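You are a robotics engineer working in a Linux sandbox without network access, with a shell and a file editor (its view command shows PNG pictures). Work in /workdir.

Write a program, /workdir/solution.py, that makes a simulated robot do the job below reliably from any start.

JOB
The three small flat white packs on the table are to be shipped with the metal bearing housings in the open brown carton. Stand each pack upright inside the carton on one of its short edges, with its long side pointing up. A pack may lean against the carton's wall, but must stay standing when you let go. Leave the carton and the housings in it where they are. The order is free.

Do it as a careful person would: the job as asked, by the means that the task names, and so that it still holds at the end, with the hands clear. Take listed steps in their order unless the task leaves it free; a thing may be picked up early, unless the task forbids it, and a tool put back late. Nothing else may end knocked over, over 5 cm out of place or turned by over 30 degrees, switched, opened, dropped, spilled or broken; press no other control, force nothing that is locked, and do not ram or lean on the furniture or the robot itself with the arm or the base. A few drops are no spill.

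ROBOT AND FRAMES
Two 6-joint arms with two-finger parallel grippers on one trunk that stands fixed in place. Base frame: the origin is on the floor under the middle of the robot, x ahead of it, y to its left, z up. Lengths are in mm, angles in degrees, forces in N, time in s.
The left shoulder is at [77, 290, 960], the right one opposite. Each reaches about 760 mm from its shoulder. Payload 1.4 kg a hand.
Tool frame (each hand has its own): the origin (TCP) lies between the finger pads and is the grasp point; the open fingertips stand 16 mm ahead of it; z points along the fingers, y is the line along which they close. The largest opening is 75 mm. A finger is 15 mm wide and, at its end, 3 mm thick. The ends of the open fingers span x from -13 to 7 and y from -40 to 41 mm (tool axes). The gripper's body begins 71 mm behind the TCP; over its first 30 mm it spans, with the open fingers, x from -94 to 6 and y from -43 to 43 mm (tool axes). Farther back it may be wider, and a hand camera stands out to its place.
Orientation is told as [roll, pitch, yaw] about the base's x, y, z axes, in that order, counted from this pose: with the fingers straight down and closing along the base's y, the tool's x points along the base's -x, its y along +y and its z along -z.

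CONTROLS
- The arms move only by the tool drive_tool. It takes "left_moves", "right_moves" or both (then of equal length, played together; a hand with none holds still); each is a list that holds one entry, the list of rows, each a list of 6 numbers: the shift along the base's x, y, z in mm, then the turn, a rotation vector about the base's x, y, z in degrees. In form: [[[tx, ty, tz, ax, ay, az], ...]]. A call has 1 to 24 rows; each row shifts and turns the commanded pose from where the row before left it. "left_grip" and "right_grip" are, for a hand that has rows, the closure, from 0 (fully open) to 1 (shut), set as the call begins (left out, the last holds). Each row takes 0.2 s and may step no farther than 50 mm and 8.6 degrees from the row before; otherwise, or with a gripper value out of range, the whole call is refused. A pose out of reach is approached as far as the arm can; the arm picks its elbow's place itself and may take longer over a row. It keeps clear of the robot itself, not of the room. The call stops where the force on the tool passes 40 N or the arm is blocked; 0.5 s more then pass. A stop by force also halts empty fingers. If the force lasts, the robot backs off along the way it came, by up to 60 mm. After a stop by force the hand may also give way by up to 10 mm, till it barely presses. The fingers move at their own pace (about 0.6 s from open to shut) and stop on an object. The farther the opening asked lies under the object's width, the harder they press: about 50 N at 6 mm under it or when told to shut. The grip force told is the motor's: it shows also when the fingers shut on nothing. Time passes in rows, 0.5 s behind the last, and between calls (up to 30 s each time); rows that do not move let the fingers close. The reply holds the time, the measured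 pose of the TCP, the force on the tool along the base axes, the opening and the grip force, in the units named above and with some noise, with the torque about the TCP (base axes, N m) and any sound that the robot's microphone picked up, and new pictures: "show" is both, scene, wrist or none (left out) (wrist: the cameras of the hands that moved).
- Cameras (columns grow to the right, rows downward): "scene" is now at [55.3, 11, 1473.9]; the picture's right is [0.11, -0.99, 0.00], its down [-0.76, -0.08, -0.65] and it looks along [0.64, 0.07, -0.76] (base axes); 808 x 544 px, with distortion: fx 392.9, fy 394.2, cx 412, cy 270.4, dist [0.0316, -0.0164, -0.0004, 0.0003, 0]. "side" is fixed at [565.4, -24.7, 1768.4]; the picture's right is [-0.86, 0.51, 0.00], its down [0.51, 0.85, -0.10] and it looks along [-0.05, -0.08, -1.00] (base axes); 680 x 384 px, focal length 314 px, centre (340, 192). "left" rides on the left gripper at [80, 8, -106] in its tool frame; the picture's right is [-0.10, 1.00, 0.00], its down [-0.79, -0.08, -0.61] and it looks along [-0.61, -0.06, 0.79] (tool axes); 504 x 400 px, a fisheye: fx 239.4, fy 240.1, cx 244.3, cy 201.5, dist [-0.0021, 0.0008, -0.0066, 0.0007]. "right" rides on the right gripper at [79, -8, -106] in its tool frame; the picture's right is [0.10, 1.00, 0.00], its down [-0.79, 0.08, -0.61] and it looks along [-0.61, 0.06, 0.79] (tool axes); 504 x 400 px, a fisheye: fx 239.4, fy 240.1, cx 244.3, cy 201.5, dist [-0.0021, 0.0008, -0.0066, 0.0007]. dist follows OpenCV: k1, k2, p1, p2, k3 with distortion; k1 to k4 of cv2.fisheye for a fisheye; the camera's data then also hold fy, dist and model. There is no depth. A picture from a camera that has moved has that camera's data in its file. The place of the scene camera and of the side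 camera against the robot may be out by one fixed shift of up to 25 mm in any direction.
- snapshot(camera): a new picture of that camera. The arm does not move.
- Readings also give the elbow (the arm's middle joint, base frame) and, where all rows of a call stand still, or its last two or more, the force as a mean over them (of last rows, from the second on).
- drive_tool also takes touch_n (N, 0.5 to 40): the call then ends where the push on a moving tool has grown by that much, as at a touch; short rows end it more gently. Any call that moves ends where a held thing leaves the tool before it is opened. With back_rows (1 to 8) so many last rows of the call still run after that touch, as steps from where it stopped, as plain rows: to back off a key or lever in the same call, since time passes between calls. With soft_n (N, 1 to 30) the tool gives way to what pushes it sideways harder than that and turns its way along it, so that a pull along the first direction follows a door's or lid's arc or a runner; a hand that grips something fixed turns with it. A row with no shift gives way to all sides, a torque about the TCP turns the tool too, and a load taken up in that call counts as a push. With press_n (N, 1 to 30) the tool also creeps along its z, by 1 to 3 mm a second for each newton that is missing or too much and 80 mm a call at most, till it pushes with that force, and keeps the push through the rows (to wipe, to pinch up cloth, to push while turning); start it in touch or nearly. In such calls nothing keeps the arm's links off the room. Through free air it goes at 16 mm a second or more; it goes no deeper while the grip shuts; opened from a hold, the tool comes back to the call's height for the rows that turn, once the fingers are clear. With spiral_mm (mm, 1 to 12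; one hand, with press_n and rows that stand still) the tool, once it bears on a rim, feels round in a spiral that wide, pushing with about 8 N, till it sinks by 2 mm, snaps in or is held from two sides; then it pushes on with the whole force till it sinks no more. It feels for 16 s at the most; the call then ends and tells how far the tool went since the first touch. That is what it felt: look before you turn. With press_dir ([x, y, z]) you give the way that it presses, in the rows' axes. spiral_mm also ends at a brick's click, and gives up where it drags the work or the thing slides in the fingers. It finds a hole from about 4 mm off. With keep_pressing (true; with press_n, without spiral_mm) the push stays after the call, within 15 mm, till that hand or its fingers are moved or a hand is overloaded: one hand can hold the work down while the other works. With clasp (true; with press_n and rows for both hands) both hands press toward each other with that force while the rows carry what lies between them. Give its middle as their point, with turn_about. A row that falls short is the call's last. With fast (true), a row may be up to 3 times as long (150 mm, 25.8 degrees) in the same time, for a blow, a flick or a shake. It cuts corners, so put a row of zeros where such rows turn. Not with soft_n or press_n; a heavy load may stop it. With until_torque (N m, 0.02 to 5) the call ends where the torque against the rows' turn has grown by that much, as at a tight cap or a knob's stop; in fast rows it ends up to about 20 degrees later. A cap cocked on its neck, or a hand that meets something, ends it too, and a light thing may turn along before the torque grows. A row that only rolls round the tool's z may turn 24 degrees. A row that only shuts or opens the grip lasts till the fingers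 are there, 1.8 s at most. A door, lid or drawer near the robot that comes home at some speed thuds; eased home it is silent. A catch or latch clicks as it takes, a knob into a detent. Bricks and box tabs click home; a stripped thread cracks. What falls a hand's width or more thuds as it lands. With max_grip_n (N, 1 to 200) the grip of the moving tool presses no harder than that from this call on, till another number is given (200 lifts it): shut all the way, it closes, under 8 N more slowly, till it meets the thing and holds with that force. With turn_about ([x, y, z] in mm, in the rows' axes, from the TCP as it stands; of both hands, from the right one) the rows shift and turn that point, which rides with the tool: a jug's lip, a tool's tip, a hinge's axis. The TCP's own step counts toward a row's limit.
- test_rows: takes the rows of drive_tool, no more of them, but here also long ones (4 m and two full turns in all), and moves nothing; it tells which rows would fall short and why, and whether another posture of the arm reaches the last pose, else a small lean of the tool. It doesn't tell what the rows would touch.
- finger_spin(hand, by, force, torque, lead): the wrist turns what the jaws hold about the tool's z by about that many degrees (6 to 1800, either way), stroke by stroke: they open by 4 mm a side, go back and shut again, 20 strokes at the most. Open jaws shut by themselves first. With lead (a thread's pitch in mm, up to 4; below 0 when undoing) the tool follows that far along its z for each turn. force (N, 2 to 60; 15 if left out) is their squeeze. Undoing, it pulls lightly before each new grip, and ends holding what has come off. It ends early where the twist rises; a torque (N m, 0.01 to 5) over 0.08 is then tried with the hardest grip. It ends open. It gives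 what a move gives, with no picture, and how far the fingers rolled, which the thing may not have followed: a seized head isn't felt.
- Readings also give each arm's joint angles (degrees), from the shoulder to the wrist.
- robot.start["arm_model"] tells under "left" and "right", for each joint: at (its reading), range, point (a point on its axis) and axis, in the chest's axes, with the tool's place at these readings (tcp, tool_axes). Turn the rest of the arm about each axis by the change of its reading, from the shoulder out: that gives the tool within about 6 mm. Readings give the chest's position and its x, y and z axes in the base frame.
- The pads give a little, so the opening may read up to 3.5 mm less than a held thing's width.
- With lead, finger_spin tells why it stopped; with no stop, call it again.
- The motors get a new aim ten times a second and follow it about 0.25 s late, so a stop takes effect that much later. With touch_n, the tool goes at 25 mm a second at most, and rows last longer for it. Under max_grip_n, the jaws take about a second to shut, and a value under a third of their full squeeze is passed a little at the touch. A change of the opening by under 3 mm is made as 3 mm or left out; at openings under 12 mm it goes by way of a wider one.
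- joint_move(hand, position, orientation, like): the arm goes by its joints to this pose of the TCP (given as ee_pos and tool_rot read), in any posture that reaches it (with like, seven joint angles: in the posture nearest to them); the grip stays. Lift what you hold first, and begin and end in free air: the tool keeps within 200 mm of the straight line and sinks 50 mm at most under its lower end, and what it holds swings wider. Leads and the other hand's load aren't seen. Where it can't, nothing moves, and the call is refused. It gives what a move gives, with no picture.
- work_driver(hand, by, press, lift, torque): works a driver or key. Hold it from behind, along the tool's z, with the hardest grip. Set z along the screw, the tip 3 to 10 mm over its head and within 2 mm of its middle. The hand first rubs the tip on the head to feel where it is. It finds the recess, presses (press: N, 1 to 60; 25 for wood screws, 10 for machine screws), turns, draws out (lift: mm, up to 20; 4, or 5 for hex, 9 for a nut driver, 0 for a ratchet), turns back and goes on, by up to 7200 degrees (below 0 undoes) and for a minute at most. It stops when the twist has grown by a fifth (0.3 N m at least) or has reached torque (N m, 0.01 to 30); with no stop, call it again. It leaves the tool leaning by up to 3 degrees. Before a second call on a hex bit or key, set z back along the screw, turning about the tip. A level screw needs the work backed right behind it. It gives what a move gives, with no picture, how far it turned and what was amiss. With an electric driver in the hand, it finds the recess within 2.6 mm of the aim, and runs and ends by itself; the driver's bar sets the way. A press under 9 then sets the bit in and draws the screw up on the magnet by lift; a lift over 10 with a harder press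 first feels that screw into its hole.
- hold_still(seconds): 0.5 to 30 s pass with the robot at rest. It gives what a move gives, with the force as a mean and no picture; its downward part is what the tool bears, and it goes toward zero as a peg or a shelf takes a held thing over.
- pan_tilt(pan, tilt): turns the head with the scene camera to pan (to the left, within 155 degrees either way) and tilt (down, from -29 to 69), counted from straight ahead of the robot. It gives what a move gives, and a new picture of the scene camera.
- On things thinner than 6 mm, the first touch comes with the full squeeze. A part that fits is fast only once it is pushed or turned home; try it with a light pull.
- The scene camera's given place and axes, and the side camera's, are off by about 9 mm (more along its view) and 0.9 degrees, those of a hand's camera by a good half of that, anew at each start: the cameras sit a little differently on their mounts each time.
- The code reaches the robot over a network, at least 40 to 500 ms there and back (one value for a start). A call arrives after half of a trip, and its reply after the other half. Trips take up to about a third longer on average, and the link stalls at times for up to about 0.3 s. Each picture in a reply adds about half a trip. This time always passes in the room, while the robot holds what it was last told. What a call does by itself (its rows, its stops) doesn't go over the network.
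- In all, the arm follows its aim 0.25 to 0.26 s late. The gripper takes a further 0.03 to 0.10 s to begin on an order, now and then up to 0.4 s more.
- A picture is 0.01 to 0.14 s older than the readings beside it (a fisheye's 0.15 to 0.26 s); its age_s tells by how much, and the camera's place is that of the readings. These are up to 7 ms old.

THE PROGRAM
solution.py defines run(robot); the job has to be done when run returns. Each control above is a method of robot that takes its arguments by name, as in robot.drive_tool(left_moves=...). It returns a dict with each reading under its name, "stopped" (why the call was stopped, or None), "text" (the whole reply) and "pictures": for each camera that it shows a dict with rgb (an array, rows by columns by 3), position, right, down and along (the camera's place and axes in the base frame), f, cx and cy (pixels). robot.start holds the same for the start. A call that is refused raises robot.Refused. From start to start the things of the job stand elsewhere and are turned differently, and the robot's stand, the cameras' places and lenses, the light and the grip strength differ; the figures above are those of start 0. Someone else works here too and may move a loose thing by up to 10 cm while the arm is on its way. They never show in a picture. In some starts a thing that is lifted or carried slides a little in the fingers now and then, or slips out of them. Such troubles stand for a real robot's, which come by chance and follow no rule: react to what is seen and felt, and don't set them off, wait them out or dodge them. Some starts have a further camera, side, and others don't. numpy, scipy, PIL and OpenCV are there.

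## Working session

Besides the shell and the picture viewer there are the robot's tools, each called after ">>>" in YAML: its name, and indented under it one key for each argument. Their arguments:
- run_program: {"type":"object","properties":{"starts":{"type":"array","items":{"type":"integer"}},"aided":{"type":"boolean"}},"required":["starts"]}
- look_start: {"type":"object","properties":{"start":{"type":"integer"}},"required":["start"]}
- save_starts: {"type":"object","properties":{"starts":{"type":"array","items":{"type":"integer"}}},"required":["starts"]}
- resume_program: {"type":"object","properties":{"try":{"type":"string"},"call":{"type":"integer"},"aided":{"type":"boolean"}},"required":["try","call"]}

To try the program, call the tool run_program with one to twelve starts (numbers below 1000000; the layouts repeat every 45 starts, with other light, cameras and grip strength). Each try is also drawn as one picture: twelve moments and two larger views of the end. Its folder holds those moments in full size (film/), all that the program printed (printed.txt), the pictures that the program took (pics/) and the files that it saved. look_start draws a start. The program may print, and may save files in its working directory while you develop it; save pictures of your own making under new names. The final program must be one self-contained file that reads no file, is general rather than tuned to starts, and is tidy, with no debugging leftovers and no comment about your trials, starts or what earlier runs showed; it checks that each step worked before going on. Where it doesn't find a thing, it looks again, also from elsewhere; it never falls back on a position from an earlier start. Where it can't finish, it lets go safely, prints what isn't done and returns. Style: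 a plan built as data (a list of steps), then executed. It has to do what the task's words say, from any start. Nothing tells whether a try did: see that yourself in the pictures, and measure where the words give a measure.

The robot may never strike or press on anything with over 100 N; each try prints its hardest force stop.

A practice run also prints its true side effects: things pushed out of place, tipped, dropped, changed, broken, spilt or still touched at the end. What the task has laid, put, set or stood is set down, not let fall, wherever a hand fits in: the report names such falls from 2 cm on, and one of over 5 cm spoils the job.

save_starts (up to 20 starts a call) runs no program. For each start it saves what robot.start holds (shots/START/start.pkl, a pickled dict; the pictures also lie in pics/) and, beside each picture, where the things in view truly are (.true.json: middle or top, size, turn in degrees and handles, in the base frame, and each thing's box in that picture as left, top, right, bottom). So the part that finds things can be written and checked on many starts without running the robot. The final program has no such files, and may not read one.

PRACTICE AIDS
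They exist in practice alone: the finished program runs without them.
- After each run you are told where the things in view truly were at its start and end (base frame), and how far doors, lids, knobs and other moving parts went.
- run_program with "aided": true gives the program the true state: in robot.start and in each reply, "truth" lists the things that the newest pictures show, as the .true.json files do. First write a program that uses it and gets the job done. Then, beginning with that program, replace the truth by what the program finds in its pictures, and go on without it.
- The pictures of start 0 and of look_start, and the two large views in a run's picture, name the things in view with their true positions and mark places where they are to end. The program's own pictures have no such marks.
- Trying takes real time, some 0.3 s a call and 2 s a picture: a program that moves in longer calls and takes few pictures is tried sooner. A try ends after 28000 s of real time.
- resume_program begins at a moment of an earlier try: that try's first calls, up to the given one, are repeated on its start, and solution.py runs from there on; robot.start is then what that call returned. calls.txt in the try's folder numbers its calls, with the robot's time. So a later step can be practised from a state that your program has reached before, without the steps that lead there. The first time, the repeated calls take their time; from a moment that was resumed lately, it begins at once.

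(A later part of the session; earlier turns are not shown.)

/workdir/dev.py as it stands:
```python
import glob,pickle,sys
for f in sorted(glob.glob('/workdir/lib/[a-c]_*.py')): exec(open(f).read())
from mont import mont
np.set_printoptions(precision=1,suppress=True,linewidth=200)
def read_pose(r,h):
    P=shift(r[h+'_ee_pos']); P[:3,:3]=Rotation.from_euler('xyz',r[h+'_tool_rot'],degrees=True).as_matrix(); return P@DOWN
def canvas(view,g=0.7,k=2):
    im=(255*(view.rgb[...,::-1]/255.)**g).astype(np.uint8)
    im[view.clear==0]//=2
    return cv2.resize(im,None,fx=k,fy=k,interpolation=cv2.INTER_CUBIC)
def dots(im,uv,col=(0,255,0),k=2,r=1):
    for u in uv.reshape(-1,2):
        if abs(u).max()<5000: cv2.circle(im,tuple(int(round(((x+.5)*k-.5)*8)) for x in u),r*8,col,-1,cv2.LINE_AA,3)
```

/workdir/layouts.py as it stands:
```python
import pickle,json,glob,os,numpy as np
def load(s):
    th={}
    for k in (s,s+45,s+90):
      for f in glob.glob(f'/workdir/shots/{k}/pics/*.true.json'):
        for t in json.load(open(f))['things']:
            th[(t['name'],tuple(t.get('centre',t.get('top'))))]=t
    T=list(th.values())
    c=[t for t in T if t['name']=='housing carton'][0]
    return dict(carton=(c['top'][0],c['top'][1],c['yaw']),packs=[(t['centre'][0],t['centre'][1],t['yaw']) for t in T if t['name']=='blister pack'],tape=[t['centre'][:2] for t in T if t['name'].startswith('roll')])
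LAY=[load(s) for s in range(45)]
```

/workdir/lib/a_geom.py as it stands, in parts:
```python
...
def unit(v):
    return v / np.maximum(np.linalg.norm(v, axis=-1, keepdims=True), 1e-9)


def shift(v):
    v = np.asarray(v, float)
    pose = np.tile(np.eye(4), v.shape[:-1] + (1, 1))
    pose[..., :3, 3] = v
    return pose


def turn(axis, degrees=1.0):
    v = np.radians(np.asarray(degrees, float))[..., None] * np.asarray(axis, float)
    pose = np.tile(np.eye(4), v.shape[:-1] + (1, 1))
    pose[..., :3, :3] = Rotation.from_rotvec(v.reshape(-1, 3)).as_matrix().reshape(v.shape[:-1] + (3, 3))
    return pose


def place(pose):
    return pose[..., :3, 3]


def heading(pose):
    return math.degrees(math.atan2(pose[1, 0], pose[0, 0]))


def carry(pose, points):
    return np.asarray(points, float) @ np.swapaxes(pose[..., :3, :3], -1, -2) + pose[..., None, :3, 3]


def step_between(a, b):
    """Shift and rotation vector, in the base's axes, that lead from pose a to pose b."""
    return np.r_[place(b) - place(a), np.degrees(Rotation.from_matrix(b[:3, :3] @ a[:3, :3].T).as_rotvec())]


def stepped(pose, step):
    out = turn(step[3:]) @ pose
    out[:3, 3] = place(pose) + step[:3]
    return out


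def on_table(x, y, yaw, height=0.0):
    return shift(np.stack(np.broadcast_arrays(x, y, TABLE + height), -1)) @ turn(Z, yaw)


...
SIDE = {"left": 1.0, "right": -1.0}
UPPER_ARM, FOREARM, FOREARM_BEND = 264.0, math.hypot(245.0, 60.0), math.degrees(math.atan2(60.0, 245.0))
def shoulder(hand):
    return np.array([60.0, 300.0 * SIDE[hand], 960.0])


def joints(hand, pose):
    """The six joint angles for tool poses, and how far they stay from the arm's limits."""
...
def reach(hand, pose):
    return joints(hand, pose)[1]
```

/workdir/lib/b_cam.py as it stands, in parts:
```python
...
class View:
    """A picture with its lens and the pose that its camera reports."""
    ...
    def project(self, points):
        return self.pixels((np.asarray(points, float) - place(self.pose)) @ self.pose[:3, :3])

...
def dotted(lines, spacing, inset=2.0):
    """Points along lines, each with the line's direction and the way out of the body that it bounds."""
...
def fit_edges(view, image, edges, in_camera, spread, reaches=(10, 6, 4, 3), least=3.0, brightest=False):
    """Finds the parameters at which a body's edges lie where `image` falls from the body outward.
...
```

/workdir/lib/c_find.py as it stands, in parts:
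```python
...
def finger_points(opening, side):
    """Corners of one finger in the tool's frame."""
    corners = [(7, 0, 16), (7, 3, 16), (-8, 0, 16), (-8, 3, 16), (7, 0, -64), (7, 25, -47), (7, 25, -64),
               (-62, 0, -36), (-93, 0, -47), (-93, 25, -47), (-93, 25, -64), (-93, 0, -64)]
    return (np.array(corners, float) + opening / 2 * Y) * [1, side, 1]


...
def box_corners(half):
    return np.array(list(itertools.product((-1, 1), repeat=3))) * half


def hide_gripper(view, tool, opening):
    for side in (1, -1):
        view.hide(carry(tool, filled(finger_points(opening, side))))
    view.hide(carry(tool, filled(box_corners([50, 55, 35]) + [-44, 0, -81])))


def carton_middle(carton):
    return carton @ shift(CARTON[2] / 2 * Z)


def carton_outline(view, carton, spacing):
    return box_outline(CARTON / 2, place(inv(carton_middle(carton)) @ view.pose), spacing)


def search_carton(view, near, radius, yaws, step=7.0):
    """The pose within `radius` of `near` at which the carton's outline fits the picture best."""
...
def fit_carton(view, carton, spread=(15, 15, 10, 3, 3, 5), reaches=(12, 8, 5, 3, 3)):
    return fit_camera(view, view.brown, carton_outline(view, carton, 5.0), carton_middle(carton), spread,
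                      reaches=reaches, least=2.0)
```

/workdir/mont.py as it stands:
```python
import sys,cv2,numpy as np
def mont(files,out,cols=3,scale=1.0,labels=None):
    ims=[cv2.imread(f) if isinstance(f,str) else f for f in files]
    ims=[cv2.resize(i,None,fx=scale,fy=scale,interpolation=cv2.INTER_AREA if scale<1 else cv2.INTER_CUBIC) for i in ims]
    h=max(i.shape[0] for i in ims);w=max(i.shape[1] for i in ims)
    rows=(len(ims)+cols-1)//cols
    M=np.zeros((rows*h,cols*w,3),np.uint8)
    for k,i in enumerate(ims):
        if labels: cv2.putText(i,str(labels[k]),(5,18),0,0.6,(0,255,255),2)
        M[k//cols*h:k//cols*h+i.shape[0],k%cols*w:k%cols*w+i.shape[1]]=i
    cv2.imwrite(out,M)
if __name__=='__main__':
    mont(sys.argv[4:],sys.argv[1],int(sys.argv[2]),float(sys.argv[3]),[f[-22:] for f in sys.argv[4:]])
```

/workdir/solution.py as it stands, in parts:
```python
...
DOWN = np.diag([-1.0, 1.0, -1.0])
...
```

View /workdir/v/a.png

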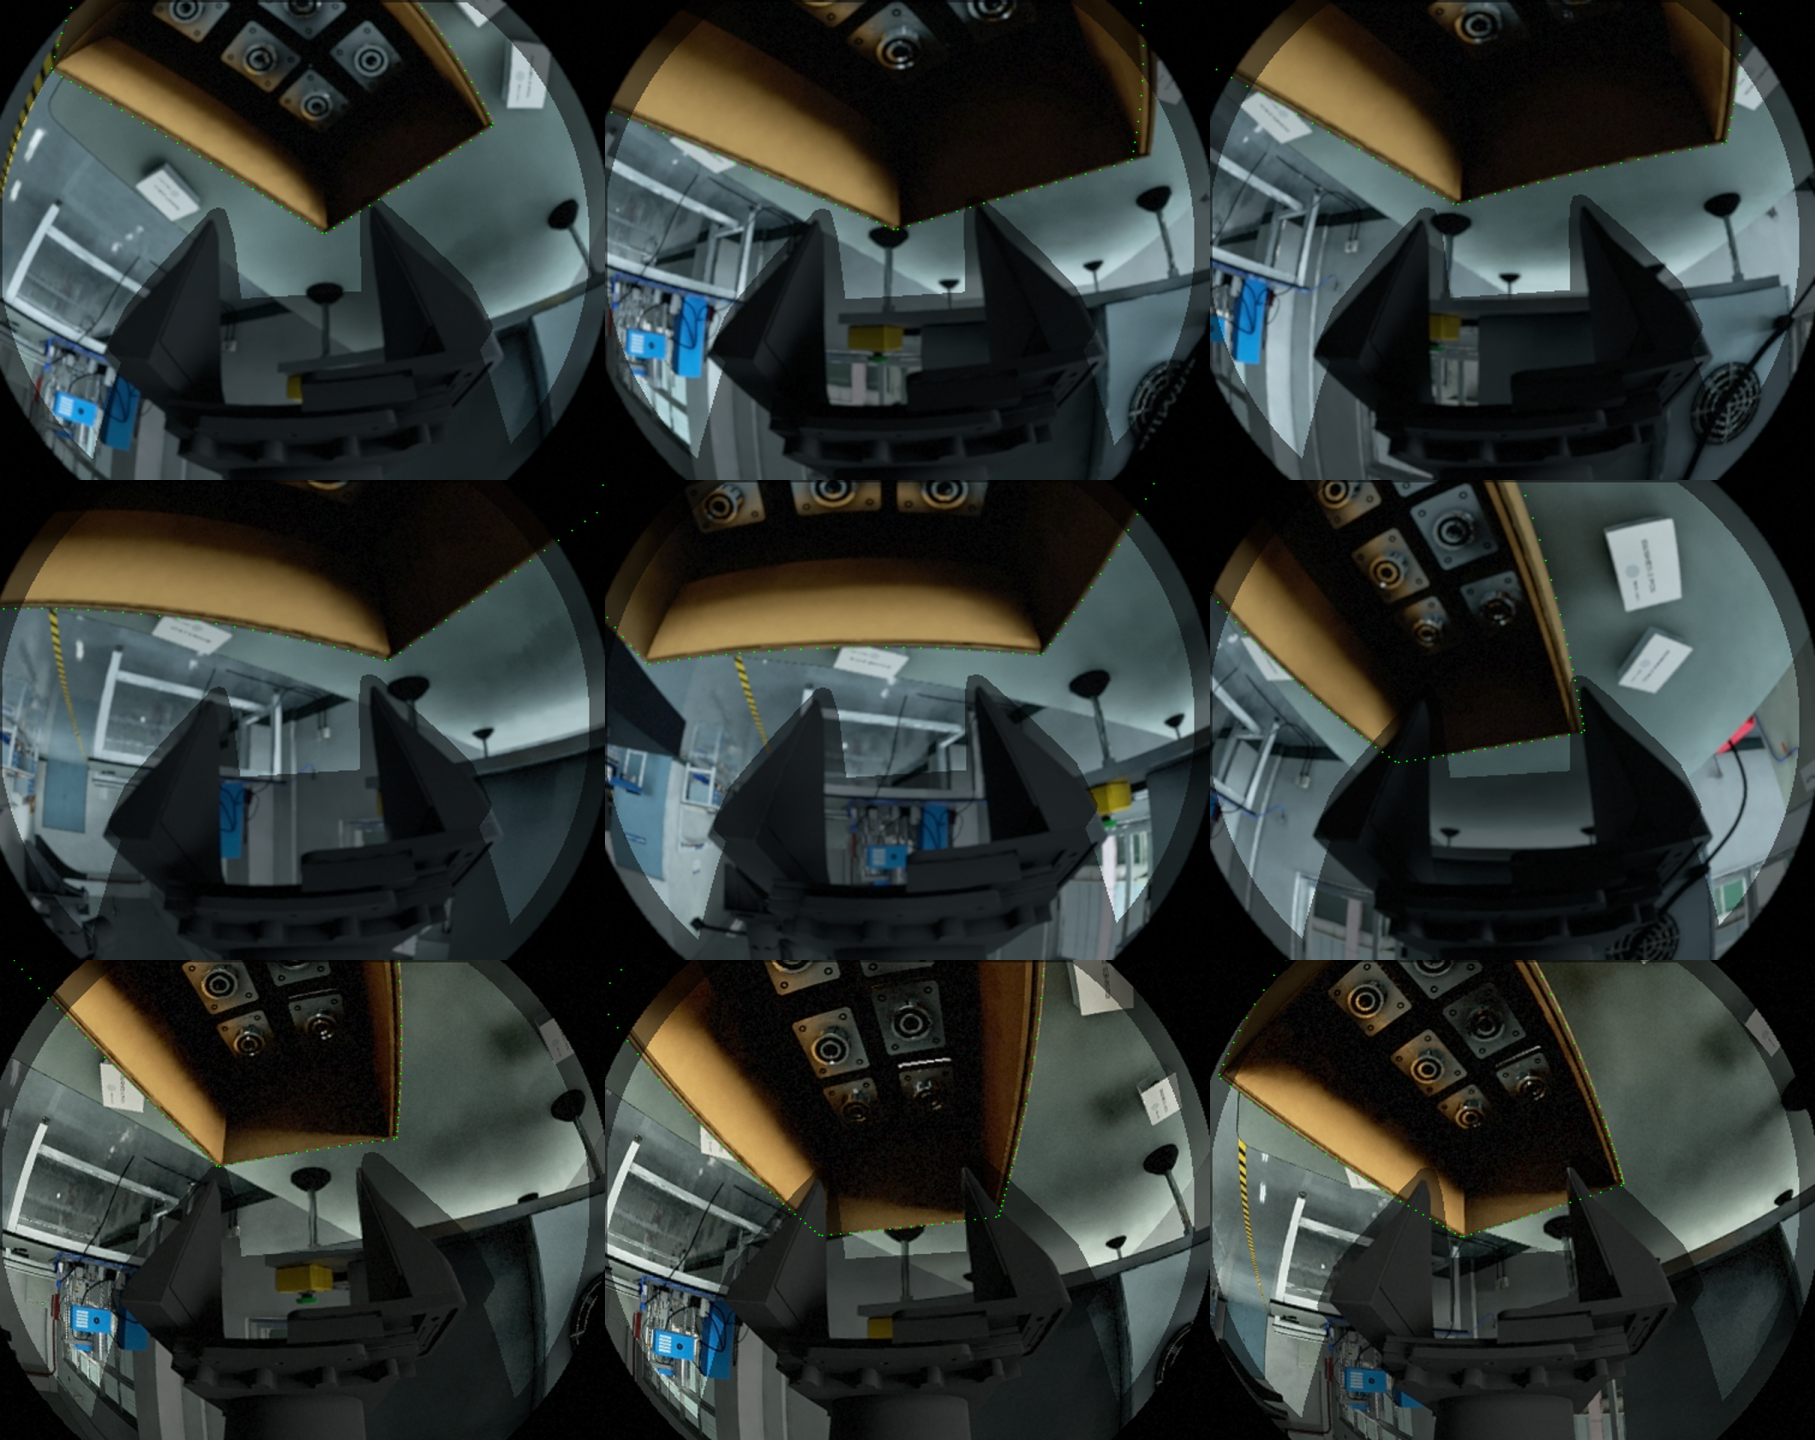

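```bash
cd /workdir && cat >> lib/a_geom.py <<'E'

def tool_pose(hand, q):
    """The tool's pose for joint angles."""
    q1, q2, q3, q4, q5, q6 = np.moveaxis(np.asarray(q, float), -1, 0)
    side = SIDE[hand]
    return (shift(shoulder(hand)) @ turn(Z, -side * q1) @ shift(20 * X) @ turn(Y, q2) @ shift(UPPER_ARM * Z)
            @ turn(Y, q3) @ shift([-60, 0, 245]) @ turn(Y, q4) @ shift(74 * Z) @ turn(X, side * (90 - q5))
            @ turn(Z, -side * q6) @ shift([44, 0, 166.3]))

E
cat > t2.py <<'E'
from dev import *
rng=np.random.default_rng(0)
for h in SIDE:
    q=np.array([20,40,70,30,100,30.])+rng.normal(size=(3,6))*15
    print(joints(h,tool_pose(h,q))[0]-q)
E
python3 t2.py
```

```text
[[ 0. -0.  0. -0.  0.  0.]
 [-0. -0.  0. -0.  0.  0.]
 [ 0. -0.  0. -0.  0.  0.]]
[[ 0. -0.  0. -0.  0. -0.]
 [ 0.  0. -0. -0.  0.  0.]
 [ 0.  0.  0. -0.  0.  0.]]
```

```bash
cd /workdir && cat > exp/k0.py <<'E'
import pickle
np.set_printoptions(precision=1,suppress=True,linewidth=200)
LOG=[]
def things(r,name): return [x for x in r['truth'] if x['name']==name]
def dump(): pickle.dump(LOG,open('log.pkl','wb')); print('\n'*30)
class A0:
    def __init__(s,robot,hand):
        s.robot,s.hand=robot,hand; s.take(robot.start); s.aim=s.read
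    def take(s,r):
        h=s.hand; s.reply=r; P=shift(r[h+'_ee_pos']); P[:3,:3]=Rotation.from_euler('xyz',r[h+'_tool_rot'],degrees=True).as_matrix(); s.read=P@DOWN
        s.opening=r[h+'_gripper_width']; s.force=np.array(r[h+'_contact_force'])
    def drive(s,poses,pace=1.0,grip=None,rest=0,**kw):
        rows=[]; last=s.aim
        for p in poses:
            d=step_between(last,p); n=max(1,math.ceil(max(np.linalg.norm(d[:3])/48,np.linalg.norm(d[3:])/8.3)/pace)); rows+=[list(map(float,d/n))]*n; last=p
        rows+=[[0.]*6]*rest
        for i in range(0,len(rows),24):
            a={s.hand+'_moves':[rows[i:i+24]]}
            if grip is not None: a[s.hand+'_grip']=grip
            s.take(s.robot.drive_tool(**a,**kw))
            if s.reply['stopped'] or 'out of reach' in s.reply['text']:
                print('STOP',s.reply['stopped'],[l for l in s.reply['text'].split('\n') if 'reach' in l]); s.aim=s.read; return False
        s.aim=last; return True
    def swing(s,pose,**kw):
        a,b=joints(s.hand,s.aim)[0],joints(s.hand,pose)[0]
        P=tool_pose(s.hand,np.linspace(a,b,200)); out=[]; last=s.aim
        for p,n in zip(P[:-1],P[1:]):
            d=step_between(last,n)
            if max(np.linalg.norm(d[:3])/47,np.linalg.norm(d[3:])/8.2)>1: out.append(p); last=p
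        return s.drive(out+[pose],**kw)
    def snap(s,tag=''):
        r=s.robot.snapshot(camera=s.hand); LOG.append((tag,r,s.reply,s.aim)); return r
E
cat > exp/e5.py <<'E'
def run(robot):
    A={h:A0(robot,h) for h in SIDE}; rng=np.random.default_rng(1)
    c=things(robot.start,'open carton')[0]['centre']; c=np.array([c[0],c[1],830.])
    home={h:shift([250,400*SIDE[h],1000])@DOWN for h in SIDE}
    for h in SIDE: A[h].swing(home[h])
    for h in SIDE:
        a=A[h]; mount=inv(a.read)@View(a.snap('home')['pictures'][h]).pose
        for g in (0.33,0.7): a.drive([],rest=4,grip=g); a.snap('fingers')
        a.drive([],rest=4,grip=0)
        n=0
        while n<16:
            q=np.array([rng.uniform(0,70),rng.uniform(-20,70),rng.uniform(25,130),rng.uniform(-30,85),rng.uniform(55,125),rng.uniform(-105,105)])
            T=tool_pose(h,q); p=place(T); cam=T@mount; l=place(inv(cam)@shift(c))
            if not(930<p[2]<1020 and 230<p[0]<520 and T[2,2]<-0.75 and cam[2,3]>980 and p[1]*SIDE[h]>-120 and reach(h,T)>6): continue
            if abs(l[0]/l[2])>0.3 or not -0.5<l[1]/l[2]<-0.15 or l[2]<0: continue
            mid=tool_pose(h,np.linspace(joints(h,a.aim)[0],q,10))
            if mid[:,2,3].min()<920 or mid[:,0,3].max()>560: continue
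            a.swing(T,rest=1); a.snap('view'); n+=1
        a.swing(home[h])
    dump()
E
cat lib/[a-c]_*.py exp/k0.py exp/e5.py > solution.py
```

```text
(no output)
```

>>> run_program:
  starts: [8,34]
  aided: true

```text
start 8: the program ran to its end; ended at 143 s after 81 calls; force stops 0; side effects: none; picture: runs/010_start8/film.png
truly, at the start (base frame, mm): blister pack middle [473.0, -223.0, 758.0], turned -61.0 degrees; housing carton top [466.0, -30.0, 753.0], turned -18.0 degrees; blister pack middle [643.0, 218.0, 758.0], turned 25.0 degrees; blister pack middle [481.0, 139.0, 758.0], turned 178.0 degrees; bearing in the bearing housing middle [393.0, -32.0, 776.0], slid to 0.0 (shut 0.0, open 7.0); bearing in the bearing housing middle [460.0, -57.0, 776.0], slid to 0.0 (shut 0.0, open 7.0); bearing housing middle [393.0, -32.0, 763.0], turned -20.0 degrees; open carton middle [466.0, -30.0, 806.0], turned -18.0 degrees; bearing housing middle [460.0, -57.0, 763.0], turned -18.0 degrees; bearing in the bearing housing middle [517.0, -77.0, 776.0], slid to 0.0 (shut 0.0, open 7.0); bearing in the bearing housing middle [414.0, 16.0, 776.0], slid to 0.0 (shut 0.0, open 7.0); bearing housing middle [517.0, -77.0, 763.0], turned -17.0 degrees; bearing in the bearing housing middle [471.0, -3.0, 776.0], slid to 0.0 (shut 0.0, open 7.0); bearing housing middle [414.0, 16.0, 763.0], turned -18.0 degrees; bearing housing middle [471.0, -3.0, 763.0], turned -18.0 degrees; bearing in the bearing housing middle [536.0, -21.0, 776.0], slid to 0.0 (shut 0.0, open 7.0)
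truly, at the end (base frame, mm): blister pack middle [473.0, -223.0, 758.0], turned -61.0 degrees; housing carton top [466.0, -30.0, 753.0], turned -18.0 degrees; blister pack middle [643.0, 218.0, 758.0], turned 25.0 degrees; blister pack middle [481.0, 139.0, 758.0], turned 178.0 degrees; roll of hazard tape middle [485.0, 325.0, 774.0], turned -90.0 degrees; bearing in the bearing housing middle [393.0, -32.0, 776.0], slid to 0.0 (shut 0.0, open 7.0)
truly, parts that move: bearing in the bearing housing slides from 0 (shut) to 7 (open) mm: 0 at the start, 0 to 0 on the way, 0 at the end

start 34: the program ran to its end; ended at 141 s after 80 calls; force stops 0; side effects: none; picture: runs/010_start34/film.png
truly, at the start (base frame, mm): blister pack middle [445.0, -201.0, 758.0], turned 127.0 degrees; housing carton top [488.0, -1.0, 753.0], turned -31.0 degrees; blister pack middle [566.0, 291.0, 758.0], turned 46.0 degrees; blister pack middle [483.0, 177.0, 758.0], turned -37.0 degrees; roll of hazard tape middle [418.0, 375.0, 774.0], turned -90.0 degrees; bearing in the bearing housing middle [447.0, 55.0, 776.0], slid to 0.0 (shut 0.0, open 7.0); bearing housing middle [447.0, 55.0, 763.0], turned -31.0 degrees; bearing in the bearing housing middle [416.0, 12.0, 776.0], slid to 0.0 (shut 0.0, open 7.0); bearing housing middle [416.0, 12.0, 763.0], turned -33.0 degrees; bearing in the bearing housing middle [499.0, 24.0, 776.0], slid to 0.0 (shut 0.0, open 7.0); open carton middle [488.0, -1.0, 806.0], turned -31.0 degrees; bearing housing middle [499.0, 24.0, 763.0], turned -30.0 degrees; bearing in the bearing housing middle [477.0, -26.0, 776.0], slid to 0.0 (shut 0.0, open 7.0); bearing housing middle [477.0, -26.0, 763.0], turned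 -31.0 degrees; bearing in the bearing housing middle [559.0, -7.0, 776.0], slid to 0.0 (shut 0.0, open 7.0); bearing housing middle [559.0, -7.0, 763.0], turned -32.0 degrees
truly, at the end (base frame, mm): blister pack middle [445.0, -201.0, 758.0], turned 127.0 degrees; housing carton top [488.0, -1.0, 753.0], turned -31.0 degrees; blister pack middle [566.0, 291.0, 758.0], turned 46.0 degrees; blister pack middle [483.0, 177.0, 758.0], turned -37.0 degrees; roll of hazard tape middle [418.0, 375.0, 774.0], turned -90.0 degrees
truly, parts that move: bearing in the bearing housing slides from 0 (shut) to 7 (open) mm: 0 at the start, 0 to 0 on the way, 0 at the end
```

```bash
cd /workdir && cat > t3.py <<'E'
from dev import *
from layouts import LAY
from scipy.optimize import least_squares
for st in (8,34):
  L=pickle.load(open(f'runs/010_start{st}/log.pkl','rb')); C=on_table(*LAY[st]['carton']); ims=[]
  for hand in SIDE:
    D=[]
    for i,(tag,s,r,aim) in enumerate(L):
        h=list(s['pictures'])[0]
        if tag!='view' or h!=hand: continue
        v=View(s['pictures'][h]); tool=read_pose(r,h); hide_gripper(v,tool,r[h+'_gripper_width'])
        sc,g=search_carton(v,place(C),50,heading(C)+np.arange(-12,13,4))
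        cam,q=fit_carton(v,g); true=C@inv(g)@cam
        qq=joints(h,tool)[0]
        print(i,h[0],round(sc),round(q,2),step_between(v.pose,true),qq,joints(h,true@inv(v.pose)@tool)[0]-qq,joints(h,aim)[0]-qq)
        D.append((qq,joints(h,aim)[0],inv(tool)@v.pose,true,q))
        v.pose=true; im=canvas(v); dots(im,v.project(carry(carton_middle(C),carton_outline(v,C,8)[0])),r=3); ims.append(im)
    pickle.dump(D,open(f'v/cal_{st}_{hand}.pkl','wb'))
  mont(ims[::3],f'v/a{st}.png',4,0.3)
E
python3 t3.py
```

```text
3 l 19 0.95 [-10.1   5.9   1.1  -0.6   0.2   1.2] [ 41.3   3.1 112.4  29.2  90.5  52.6] [ 0.1 -3.1  3.1 -0.3  0.3  1.4] [ 0.2  0.3  0.8 -0.6  0.2  0.5]
4 l 19 0.97 [-11.8   5.6   2.2  -0.9   0.1   1. ] [ 57.9 -14.9 112.3  63.1 119.2  34.6] [ 1.3 -2.6  1.1  2.   0.2  2.6] [ 0.4 -0.5 -0.4  0.3  0.5 -0.1]
5 l 13 0.87 [-5.3 10.3 -5.  -2.3  0.3  0.4] [ 57.5   0.9 109.6  44.1 111.2 -20.6] [-0.8 -3.3  3.6 -2.  -1.5  0.4] [-0.1  0.4 -0.5 -0.2 -0.1 -0.2]
6 l 11 0.89 [-11.6   9.3  -3.2  -2.2  -0.6   1.4] [21.1 21.9 91.1 48.3 70.2 19.5] [-1.5 -4.   6.2 -3.8 -1.8  0.6] [-0.1  0.3 -0.2  0.3 -0.3  0.5]
7 l 15 0.83 [ 4.7 12.2 -0.7 -1.9  1.2  1. ] [ 38.7  40.1  59.5  68.6  83.  -73.6] [-2.  -0.6  0.2  0.3 -2.4 -0.5] [ 0.5  1.  -1.   0.5  0.5 -0.3]
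8 l 13 0.89 [-7.1  9.  -3.6 -1.8 -0.   1.5] [ 21.2  29.5  70.   63.1  61.5 -28.1] [-1.5 -3.   4.9 -2.9 -1.7  0.5] [-0.3 -0.9  0.4 -0.3 -0.6  0.3]
9 l 20 0.96 [-5.6  3.1  3.8 -0.2  0.1  1.7] [31.2 54.4 37.7 70.5 83.  73.8] [-0.1 -4.5  7.5 -3.2  0.3  1.6] [ 0.2  0.2  0.9 -0.6  0.3  0.3]
10 l 14 0.66 [-32.7 -23.   -6.4   3.9  -4.6   3.6] [41.   6.4 99.6 40.9 84.8 -7.4] [ 8.1 -1.5  3.4 -2.4 11.5  6.3] [ 0.3 -0.8  0.5 -0.6  0.3 -0.3]
11 l 19 0.99 [-8.6  6.7  6.4 -1.   0.4  1.1] [ 17.3   1.7 108.5  49.6  60.2  65.6] [-1.  -2.9  2.   0.7 -1.   0.6] [-0.3 -0.5  0.3  0.2 -0.6  0.2]
12 l 13 0.81 [-11.3   5.7  -4.   -1.7  -0.3   1.7] [ 24.6  -4.1 117.6  35.7  72.7  12.3] [-1.1 -3.6  4.3 -2.  -0.9  1.3] [ 0.1 -0.8  0.6 -0.4  0.3 -0.4]
13 l 19 0.96 [-9.7  7.3  3.7 -0.7  0.4  1.3] [ 24.8  12.2 105.7  30.6  65.4  54.3] [-0.8 -3.2  3.4 -0.6 -0.4  1. ] [-0.   0.2 -0.1 -0.5 -0.1  0.4]
14 l 19 0.95 [-9.7  7.1 -2.1 -0.8 -0.1  1. ] [ 53.9  20.1  79.8  51.4 102.7  39.5] [ 0.3 -3.4  5.  -2.   0.3  1.4] [ 0.3  0.6 -0.7  0.7  0.5 -0.3]
15 l 14 0.87 [-5.3  6.   4.  -1.4  0.2  1.5] [  12.    17.7   79.7   67.    57.7 -101.6] [-0.9 -1.2  0.4  0.1 -1.2  1.1] [-0.2 -0.6 -0.1  0.1 -0.5 -0.4]
16 l 11 0.86 [ 0.5 12.3 -2.3 -2.4  0.9  0.2] [ 48.8  13.9  92.4  40.5 111.1 -58.6] [-1.6 -2.4  2.4 -1.2 -2.7  0.1] [ 0.3 -0.6  0.2 -0.2  0.7  0.3]
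17 l 15 0.79 [-0.7 11.5 -1.8 -2.1  0.8  0.6] [ 30.   25.   72.3  52.   74.8 -67.1] [-1.9 -1.5  1.7 -0.6 -2.6  0.1] [-0.4  0.4 -0.2  0.4 -0.3 -0.7]
18 l 10 0.68 [-22.1 -11.4   3.2   2.1  -2.4   2.5] [20.  44.6 47.5 80.5 61.6 39.9] [ 2.1 -8.2 11.7 -6.9  3.5  4.5] [-0.3  0.2  0.3  0.1 -0.7  0.2]
22 r 9 0.99 [ 13.4 -14.5  -2.4  -1.2   2.7  -0.2] [ 45.1  -3.6 117.6  33.6 114.3  47.9] [-4.3  1.8 -0.8  0.6 -3.  -3.2] [-0.2 -0.8  0.6 -0.7  0.4 -0. ]
23 r 17 0.94 [ 10.2 -10.7  -8.1  -1.4   3.5  -0.8] [ 29.2  40.   58.9  65.2  91.  101.5] [-1.8  3.2 -4.   4.6 -0.7 -0.8] [-0.3  0.6 -0.3  0.3 -0.4  0.4]
24 r 14 0.98 [  5.6   1.4 -10.7   0.2   3.5  -0.3] [ 23.9  -3.2 104.9  51.2  82.  -95.9] [-0.5  2.8 -2.   2.2 -1.5  0.5] [-0.2 -0.5  0.3 -0.3 -0.4 -0.4]
25 r 13 0.97 [ 9.3 -2.9 -1.3 -0.5  3.5 -1. ] [ 28.   30.1  77.   55.   68.8 -37.3] [-1.3  4.6 -6.5  5.2 -1.2  0. ] [ 0.3  0.6 -0.5  0.3 -0.4  0.6]
26 r 9 0.99 [  8.5  -0.8 -10.8  -1.2   3.2  -0.5] [ 45.3   5.8 103.1  44.8  99.2 -81.5] [-1.3  2.9 -1.9  2.2 -1.6 -0.1] [ 0.2 -0.3 -0.3  0.1  0.3 -0.3]
27 r 8 0.67 [-6.5  2.4 -1.  -1.5  1.6 -1.5] [ 22.1  -3.3 118.7  33.5  86.7  36.8] [ 0.9 -0.2  0.4  1.8  1.9  1.7] [-0.2 -0.4  0.2 -0.3 -0.2  0.5]
28 r 9 0.98 [ 9.  -2.4 -4.2 -1.1  2.2 -0.6] [ 43.5 -14.5 116.2  41.8 107.4 -10.5] [-2.2  2.7 -0.9  0.3 -1.4 -0.9] [ 0.1 -0.3 -0.5  0.2  0.1 -0.5]
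29 r 17 0.98 [ 12.3 -11.6  -2.9  -0.4   3.3  -0.9] [23.3 35.5 67.9 67.9 80.6 73.2] [-2.2  3.3 -3.8  4.  -1.1 -1.2] [-0.3  0.8 -0.8  0.3 -0.4  0.2]
30 r 12 0.99 [ 9.1 -2.2 -8.  -0.6  3.  -1. ] [ 36.7  29.3  76.6  56.2  96.6 -59.4] [-1.2  3.7 -4.2  3.3 -1.3  0.1] [ 0.3 -0.7  0.4 -0.8  0.5 -0.4]
31 r 14 0.68 [ 11.1 -14.6  -4.8  -1.2   3.1  -1. ] [ 37.7  33.4  65.6  64.7 108.1  91.5] [-2.5  1.9 -2.1  3.  -1.2 -1.3] [ 0.   0.8 -0.9  0.3  0.4  0.3]
32 r 16 0.98 [12.7 -3.8  1.   0.   3.3 -0.8] [17.9 33.4 58.6 71.  73.   8.3] [-1.3  6.  -8.8  6.1 -1.1 -0.3] [-0.1  0.5 -0.2  0.1 -0.1 -0.1]
33 r 10 0.96 [ 6.1 -1.4 -3.4 -0.3  3.7 -0.7] [ 25.9   2.  111.2  40.2  64.5 -58.9] [-1.2  3.7 -3.8  3.6 -1.4  0.1] [ 0.2 -0.8  0.8 -0.7 -0.2 -0.4]
34 r 10 0.87 [ 9.6 -6.7 -3.  -1.3  3.6 -0.6] [22.1 15.5 99.1 43.4 76.9 80.5] [-1.6  2.8 -3.1  4.3 -0.5 -0.9] [-0.3  0.6 -0.6  0.4  0.4  0.6]
35 r 15 0.99 [14.6 -5.8  1.4 -0.3  3.4 -0.8] [20.6 28.3 64.3 75.1 68.3 27.4] [-1.8  5.1 -6.8  5.3 -1.  -0.8] [-0.2  0.8 -0.5  0.3 -0.3 -0.4]
36 r 9 0.9 [10.4 -6.8 -6.2 -0.4  3.3 -0.5] [ 17.6  -2.5 110.4  40.3  70.5  80. ] [-1.9  2.8 -1.3  2.1 -1.2 -1. ] [-0.1 -0.4  0.2 -0.4  0.2  0.6]
37 r 15 0.93 [ 5.2  1.4 -3.2  0.3  3.5 -1. ] [ 17.   49.7  39.9  80.2  65.5 -62.2] [ -0.4  13.4 -25.   14.5  -1.2   0.9] [-0.1  1.1 -1.2  0.8 -0.2 -0.3]
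3 l 19 0.96 [ 2.3  5.5 -5.6  1.6 -0.6 -1.4] [ 57.9 -15.7 111.7  64.3 119.   34.2] [-0.1 -0.4  1.7 -1.4  0.7 -2.2] [ 0.4  0.4  0.2 -0.8  0.7  0.3]
4 l 19 0.92 [ 5.6  1.3 -1.3  1.3 -0.6 -1.8] [ 57.4   0.9 109.4  44.4 111.1 -20.9] [-0.2  0.2  0.7 -1.1  0.2 -2.5] [ 0.1  0.4 -0.3 -0.6  0.   0.1]
5 l 12 0.92 [ 3.8 -1.7 -7.  -0.7 -0.6 -1.6] [ 39.2  39.5  60.8  67.8  83.6 -73.7] [-0.1 -0.4  2.3 -2.5 -0.5 -1.7] [-0.   1.6 -2.3  1.3 -0.2 -0.2]
6 l 13 0.94 [  5.    4.  -12.1  -1.3  -0.8  -1.3] [ 21.1  29.4  70.   63.1  61.4 -28.2] [-0.8 -0.2  2.6 -2.6 -1.5 -1.9] [-0.2 -0.9  0.4 -0.4 -0.5  0.4]
7 l 11 0.95 [-1.9  1.7 -8.1  0.9 -0.3 -1.5] [31.2 54.8 37.1 70.7 83.  73.8] [ 0.1  0.1  1.2 -0.9  0.5 -1.6] [ 0.1 -0.2  1.5 -0.9  0.3  0.4]
8 l 16 0.88 [ 6.8 -1.9 -5.7 -0.4  0.3 -1.3] [ 32.1  33.1  70.9  70.5  87.  -93.7] [-0.4  1.1 -0.7 -0.3 -0.6 -1.7] [ 0.3 -0.5 -0.2  0.1  0.4 -0.3]
9 l 18 0.94 [ 4.9  4.2 -5.   0.7 -1.1 -1.3] [40.9  5.9 99.8 40.9 85.1 -8.1] [-0.4 -0.1  1.2 -1.4  0.1 -2.1] [ 0.4 -0.4  0.3 -0.6  0.   0.4]
10 l 18 0.86 [ 2.4  3.3 -4.6  1.1 -1.  -1.6] [ 25.   -4.5 117.7  35.8  73.2  11.5] [ 0.2  0.3  0.4 -0.6  0.5 -2.1] [-0.2 -0.4  0.6 -0.4 -0.2  0.4]
11 l 18 0.92 [-3.8 -0.7 -4.9  0.6 -0.6 -1.9] [17.8 14.3 99.2 55.  66.3 73.7] [ 0.6  0.4  0.2 -0.3  0.5 -1.6] [-0.1  0.5 -0.6  0.4 -0.4  0.5]
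12 l 15 0.92 [ 8.5 -7.  -3.9 -0.3 -0.9 -1.6] [  12.    16.8   80.3   66.7   57.6 -101.6] [ 0.5  1.2 -0.5 -1.1 -0.4 -1.2] [-0.2  0.4 -0.7  0.4 -0.4 -0.4]
13 l 17 0.92 [ 8.2  1.6 -2.4  0.7 -0.5 -1.8] [ 48.8  13.8  92.5  40.6 111.  -58.9] [-0.8 -0.1  1.2 -2.  -0.8 -2.8] [ 0.3 -0.5  0.1 -0.3  0.7  0.5]
14 l 16 0.83 [ 4.8 -0.4 -6.2 -0.5 -0.9 -1.3] [ 29.9  24.   74.2  51.1  75.  -67.5] [-0.3 -0.2  1.9 -2.4 -0.8 -1.4] [-0.3  1.3 -2.   1.3 -0.5 -0.3]
15 l 16 0.88 [ 1.8  3.1 -6.1 -0.2 -0.2 -2. ] [20.  44.4 47.9 80.5 61.5 39.9] [-0.   1.4 -1.1  0.6 -0.3 -2.3] [-0.4  0.4 -0.1  0.1 -0.6  0.2]
16 l 16 0.95 [ 1.2  6.6 -7.   1.5 -0.5 -1.4] [ 44.5  -4.  118.3  32.8 114.   47.7] [-0.4  0.   1.5 -1.8  0.2 -2.5] [ 0.5 -0.4 -0.1  0.1  0.6  0.2]
17 l 19 0.81 [-2.7 -8.9 -7.2  2.3  0.4 -0.9] [ 29.2  40.6  58.3  65.6  91.  101.7] [ 1.3  2.3 -3.4  2.6  1.8 -0.1] [-0.3  0.1  0.3 -0.  -0.4  0.2]
18 l 17 0.98 [ 2.1 11.1 -7.1 -0.6  0.2 -2.3] [ 28.8  -0.2 117.4  31.   79.   84.4] [-2.1  1.   0.9 -1.3 -2.8 -3.5] [-0.2 -0.7  0.4 -0.  -0.6 -0.5]
22 r 10 0.97 [  5.4 -13.9 -13.9  -1.3   6.8  -3.8] [ 24.   -3.3 105.   51.1  82.2 -95.1] [-2.6  4.9 -4.3  6.  -0.9  1.7] [-0.3 -0.4  0.2 -0.2 -0.5 -1.1]
23 r 8 0.94 [ -0.3 -13.6   1.8  -2.8   7.5  -3.3] [ 28.1  29.9  77.3  54.4  68.7 -37. ] [-2.3  5.3 -7.1  9.3 -0.6  1.3] [ 0.2  0.7 -0.9  0.9 -0.3  0.4]
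24 r 7 0.99 [  9.  -16.7 -10.1  -2.7   4.9  -3.7] [ 45.5   6.  102.6  45.3  99.4 -81.4] [-3.3  3.1 -2.7  5.2 -1.1  1. ] [ 0.1 -0.5  0.3 -0.5  0.1 -0.4]
25 r 8 0.96 [  1.9 -14.8  -6.3  -1.4   5.4  -2.9] [ 43.8 -14.3 115.3  42.6 107.1 -11.2] [-4.7  1.9  0.1  2.9 -3.2 -0.1] [-0.2 -0.6  0.5 -0.6  0.5  0.2]
26 r 10 0.99 [10.3 -3.4  1.7 -1.6  6.8 -3.3] [23.4 35.7 67.3 68.1 80.8 73.2] [-1.3  4.1 -5.7  8.1 -0.9  2.1] [-0.4  0.5 -0.2  0.1 -0.6  0.2]
27 r 10 1.0 [  8.2 -10.5  -6.5  -1.6   4.9  -3.2] [ 37.7  34.8  64.8  65.1 108.1  91.5] [-1.9  2.5 -2.7  5.5 -1.3  1.7] [ 0.1 -0.6 -0.  -0.1  0.5  0.3]
28 r 9 0.99 [ 0.4 -6.1  5.9 -0.8  7.6 -3.2] [18.1 33.2 58.6 71.1 73.3  8.6] [-1.8  4.7 -6.1  8.3 -1.2  1.7] [-0.3  0.7 -0.3 -0.  -0.4 -0.4]
29 r 8 1.0 [12.9 -6.2 -2.1 -0.4  7.3 -3.4] [21.6 16.9 98.  44.5 77.  80.6] [-1.9  3.4 -3.   6.  -1.7  2.1] [ 0.1 -0.8  0.6 -0.6  0.2  0.5]
30 r 10 0.76 [ -6.1 -23.9  -7.8   2.3   6.1  -2.6] [22.8 22.7 84.2 47.4 58.4 35.8] [-4.1 -1.4  6.4 -0.4 -4.6  0.5] [ 0.3  0.7 -0.8  0.5 -0.5 -0.4]
31 r 10 0.97 [  3.9 -10.    6.1  -0.6   7.5  -2.8] [20.6 28.  64.8 74.9 67.5 27.3] [-2.5  3.1 -2.7  6.7 -1.9  0.7] [-0.2  1.1 -1.   0.4  0.5 -0.2]
32 r 7 0.97 [12.6 -5.2 -2.9  0.6  7.8 -2.6] [ 17.8  -2.2 109.7  40.8  70.5  80.4] [-2.   3.4 -1.6  4.8 -2.2  2. ] [-0.3 -0.8  0.9 -0.9  0.2  0.2]
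33 r 8 0.98 [ -7.6 -12.2  -9.5  -1.7   7.9  -3.4] [ 16.9  50.6  38.9  74.8  65.8 -62.1] [ -1.4  11.3 -18.9  14.8  -0.1   2.3] [ 0.   0.3 -0.1  6.1 -0.5 -0.3]
34 r 10 0.61 [-48.4  21.6 -13.3  -5.8  -1.7  -3.9] [ 39.6  41.7  55.3  69.2 111.4  53.4] [ 7.  -3.4  7.5  3.2  7.2 10.8] [ 0.2 -0.8  0.2 -0.5  0.2  0.2]
35 r 7 0.92 [  8.6 -10.9   1.7   0.2   7.8  -2.2] [ 22.8   7.  101.2  44.8  76.1  56.1] [-3.1  3.6 -2.4  6.  -3.1  0.4] [-0.2 -0.8  0.8 -0.9 -0.6  0.4]
36 r 8 0.59 [-47.   -9.4   7.3  -3.7  -0.5  -7.7] [  19.    23.9   88.5   52.7   59.1 -103.5] [ 3.3 -8.8 11.5 -6.9  6.7 10.6] [-0.1  0.9 -0.9  0.7 -0.4 -0.7]
37 r 7 0.88 [  2.5 -13.2  -0.1  -3.3   3.6  -4. ] [ 56.1  -2.  105.2  53.9 115.3 -15.9] [-3.5  1.7 -0.5  4.  -0.8  0.9] [ 0.3 -0.1  0.3 -1.   0.5  0.2]
```

View /workdir/v/a34.png

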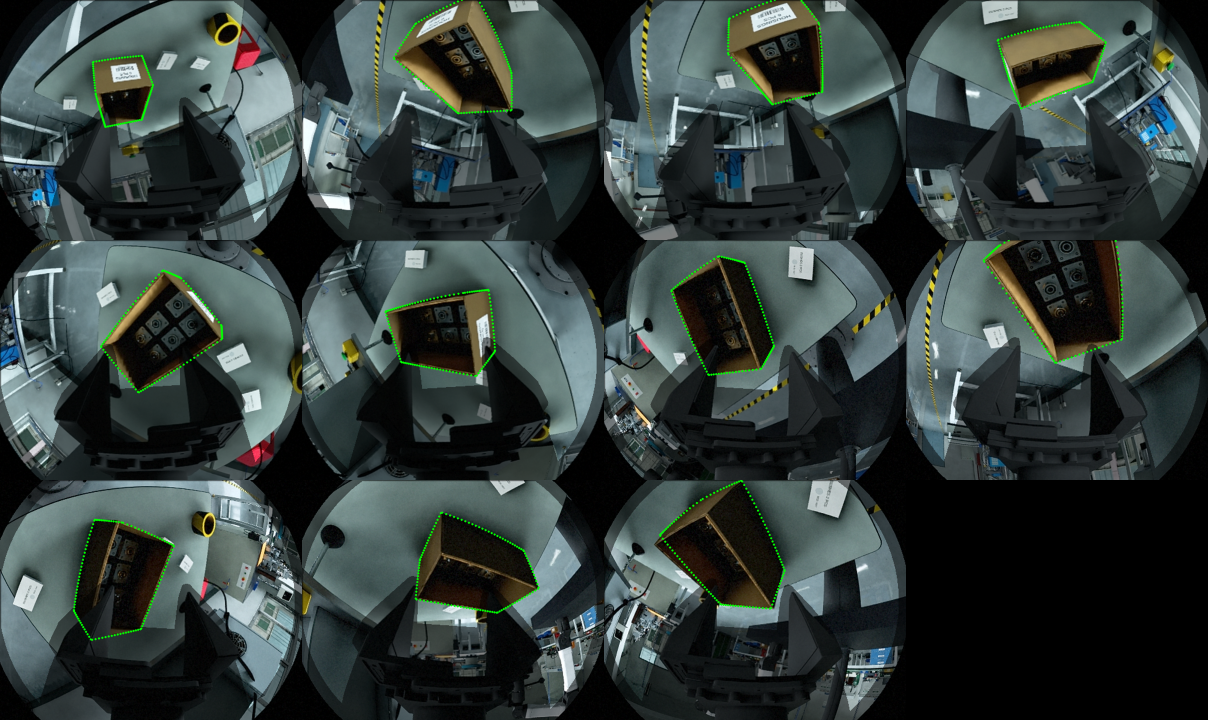

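```bash
cd /workdir && cat > t4.py <<'E'
from dev import *
from layouts import LAY
from scipy.optimize import least_squares
def grav(h,q):
    # torque shapes on each joint from a unit mass in the hand + links
    G=np.zeros(q.shape)
    def U(q):
        T=tool_pose(h,q); hand=(T@shift([-35,0,-110]))[...,2,3]
        a=np.radians(q[...,1]); b=np.radians(q[...,1]+q[...,2]-FOREARM_BEND)
        return 1.0*hand+1.2*(264*np.cos(a)+0.6*252*np.cos(b))+1.5*132*np.cos(a)
    for j in range(6):
        d=np.eye(6)[j]*.1; G[...,j]=-(U(q+d)-U(q-d))/np.radians(.2)*9.81e-3
    return G
for st in (8,34):
  C=on_table(*LAY[st]['carton']); P=carry(carton_middle(C),box_corners(CARTON/2))
  for h in SIDE:
    D=[d for d in pickle.load(open(f'v/cal_{st}_{h}.pkl','rb')) if d[4]>0.78]
    q=np.array([d[0] for d in D]); aim=np.array([d[1] for d in D]); M=D[0][2]; T=np.array([d[3] for d in D]); G=grav(h,q)
    seen=unit(carry(inv(T),P))
    for name,use in (('off+mount',(1,0,0)),('+grav',(1,1,0)),('+lash',(1,1,1))):
        sig=np.r_[[3]*6,[4,4,4,.5,.5,.5],np.array([1,.15,.3,1,1,1])*(use[1]+1e-4),[.5*use[2]+1e-4]*6]
        def res(x,raw=False):
            cam=tool_pose(h,q+x[:6]+x[12:18]*G+x[18:24]*np.tanh((aim-q)/.15))@stepped(M,x[6:12])
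            r=(unit(carry(inv(cam),P))-seen)*240
            return r if raw else np.r_[r.ravel(),x/sig]
        x=least_squares(res,np.zeros(24),loss='soft_l1').x
        e=np.sqrt((res(x,True)**2).sum(2).mean(1))
        print(st,h,name,'rms px',np.median(e).round(2),e.max().round(1),'off',x[:6],'mount',x[6:12],*(['grav',(x[12:18]*10).round(1)] if use[1] else []),*(['lash',x[18:]] if use[2] else []))
E
python3 t4.py
```

```text
8 left off+mount rms px 1.07 2.0 off [-0.8 -0.2  0.8 -0.3 -1.4  0.7] mount [ 7.2  3.8 -5.2 -0.1 -1.2 -0.1]
8 left +grav rms px 0.92 1.9 off [-0.9 -1.6  1.4 -0.7 -1.6  0.7] mount [ 5.9  3.3 -3.5 -0.2 -0.9 -0.1] grav [-0.   0.8  0.6  0.7  7.   3. ]
8 left +lash rms px 0.71 1.5 off [-0.8 -1.2  0.7 -0.6 -1.5  0.8] mount [ 6.4  3.3 -5.1 -0.2 -0.9 -0.1] grav [-0.   0.6  1.5 -1.8 10.5  1.1] lash [-0.1  0.   0.   0.   0.1 -0. ]
8 right off+mount rms px 2.1 3.6 off [-1.7 -0.1  0.6  1.6 -1.6 -0.3] mount [-9.4 -2.   7.6  0.2  0.2  0.1]
8 right +grav rms px 1.43 2.5 off [-1.4  3.3 -1.2  2.5 -1.3 -0.2] mount [-7.1 -2.   1.7  0.2 -0.4  0.1] grav [  0.   -1.6  -0.8   0.1 -24.7   5.5]
8 right +lash rms px 1.12 3.5 off [-1.3  3.1 -0.1  2.1 -1.1 -0.1] mount [-8.6 -1.6  1.1  0.2 -0.4  0.1] grav [  0.   -1.5  -2.3   1.5 -24.1  -3.7] lash [-0.2 -0.1 -0.   0.  -0.1 -0. ]
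34 left off+mount rms px 1.22 2.6 off [-0.1 -0.1  0.1  0.1 -0.2 -1.8] mount [ 1.   0.7  6.1 -0.4 -0.2  0. ]
34 left +grav rms px 1.1 2.6 off [-0.1 -0.2 -0.5 -0.1 -0.2 -1.8] mount [ 0.6  0.4  5.7 -0.4 -0.2  0. ] grav [-0.   0.2  1.4  1.7 -2.8  2.7]
34 left +lash rms px 0.85 2.4 off [-0.1  0.2 -0.8 -0.2 -0.1 -1.7] mount [ 1.2  0.3  3.7 -0.4 -0.3  0. ] grav [ 0.   0.   2.1 -2.3  0.  -2.3] lash [-0.1 -0.   0.  -0.1  0.1 -0.2]
34 right off+mount rms px 2.09 3.4 off [-1.9  0.7 -0.4  4.5 -0.7  2.4] mount [-3.3 -1.8  3.4  0.2  1.5  0.1]
34 right +grav rms px 1.54 2.4 off [-1.7  4.3 -2.8  5.7 -0.4  2.3] mount [-0.9 -2.9 -0.9  0.1  0.9  0.1] grav [  0.   -1.9  -0.3   1.3 -21.8  16.9]
34 right +lash rms px 1.2 1.9 off [-1.7  4.1 -2.8  5.6 -0.3  2.5] mount [-1.3 -3.  -1.3  0.   1.   0.1] grav [  0.   -1.6   0.    1.1 -15.4   9.7] lash [-0.2 -0.1  0.1  0.1  0.  -0.2]
```

```bash
cd /workdir && cat > t5.py <<'E'
from dev import *
def finger_edges(w):
    L=[]
    for s in (1,-1):
        m=np.array([1,s,1.]); o=w/2*Y
        L+=[((np.array([-8,0,16.])+o)*m,(np.array([-44,0,-19.])+o)*m,-s*Y),((np.array([7,3,16.])+o)*m,(np.array([7,17,-24.])+o)*m,s*Y)]
    return dotted(L,2.0)
L=pickle.load(open('runs/010_start34/log.pkl','rb'))+pickle.load(open('runs/010_start8/log.pkl','rb'))
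ims=[]
for tag,s,r,aim in L:
    if tag!='home': continue
    h=list(s['pictures'])[0]; v=View(s['pictures'][h]); tool=read_pose(r,h); w=r[h+'_gripper_width']
    E=finger_edges(w)
    x,hits,vis=fit_edges(v,-v.white,E,lambda x:inv(stepped(inv(tool)@v.pose,x)),(5,5,5,.5,.5,.5),reaches=(12,8,4,3))
    print(h,w,x,hits,vis)
    v.pose=stepped(inv(tool)@v.pose,x); im=canvas(v,0.5,6); dots(im,v.project(E[0]),k=6,r=2)
    for sd in (1,-1): dots(im,v.project(finger_points(w,sd)),(0,0,255),k=6,r=3)
    ims.append(np.hstack([im[150*6:290*6,110*6:210*6],im[150*6:290*6,285*6:385*6]]))
mont(ims,'v/a.png',2,0.6)
E
python3 t5.py
```

```text
left 75.0 [ 0.8  1.1 15.8 -0.3  0.3  0.1] 53 92
right 75.0 [ 2.  -4.4 12.6  0.2  0.5 -0. ] 63 92
left 75.0 [ 4.9  4.   6.4 -0.1  0.2 -0. ] 57 92
right 75.0 [-8.8 -3.6 13.2  0.2  0.2  0.1] 59 92
```

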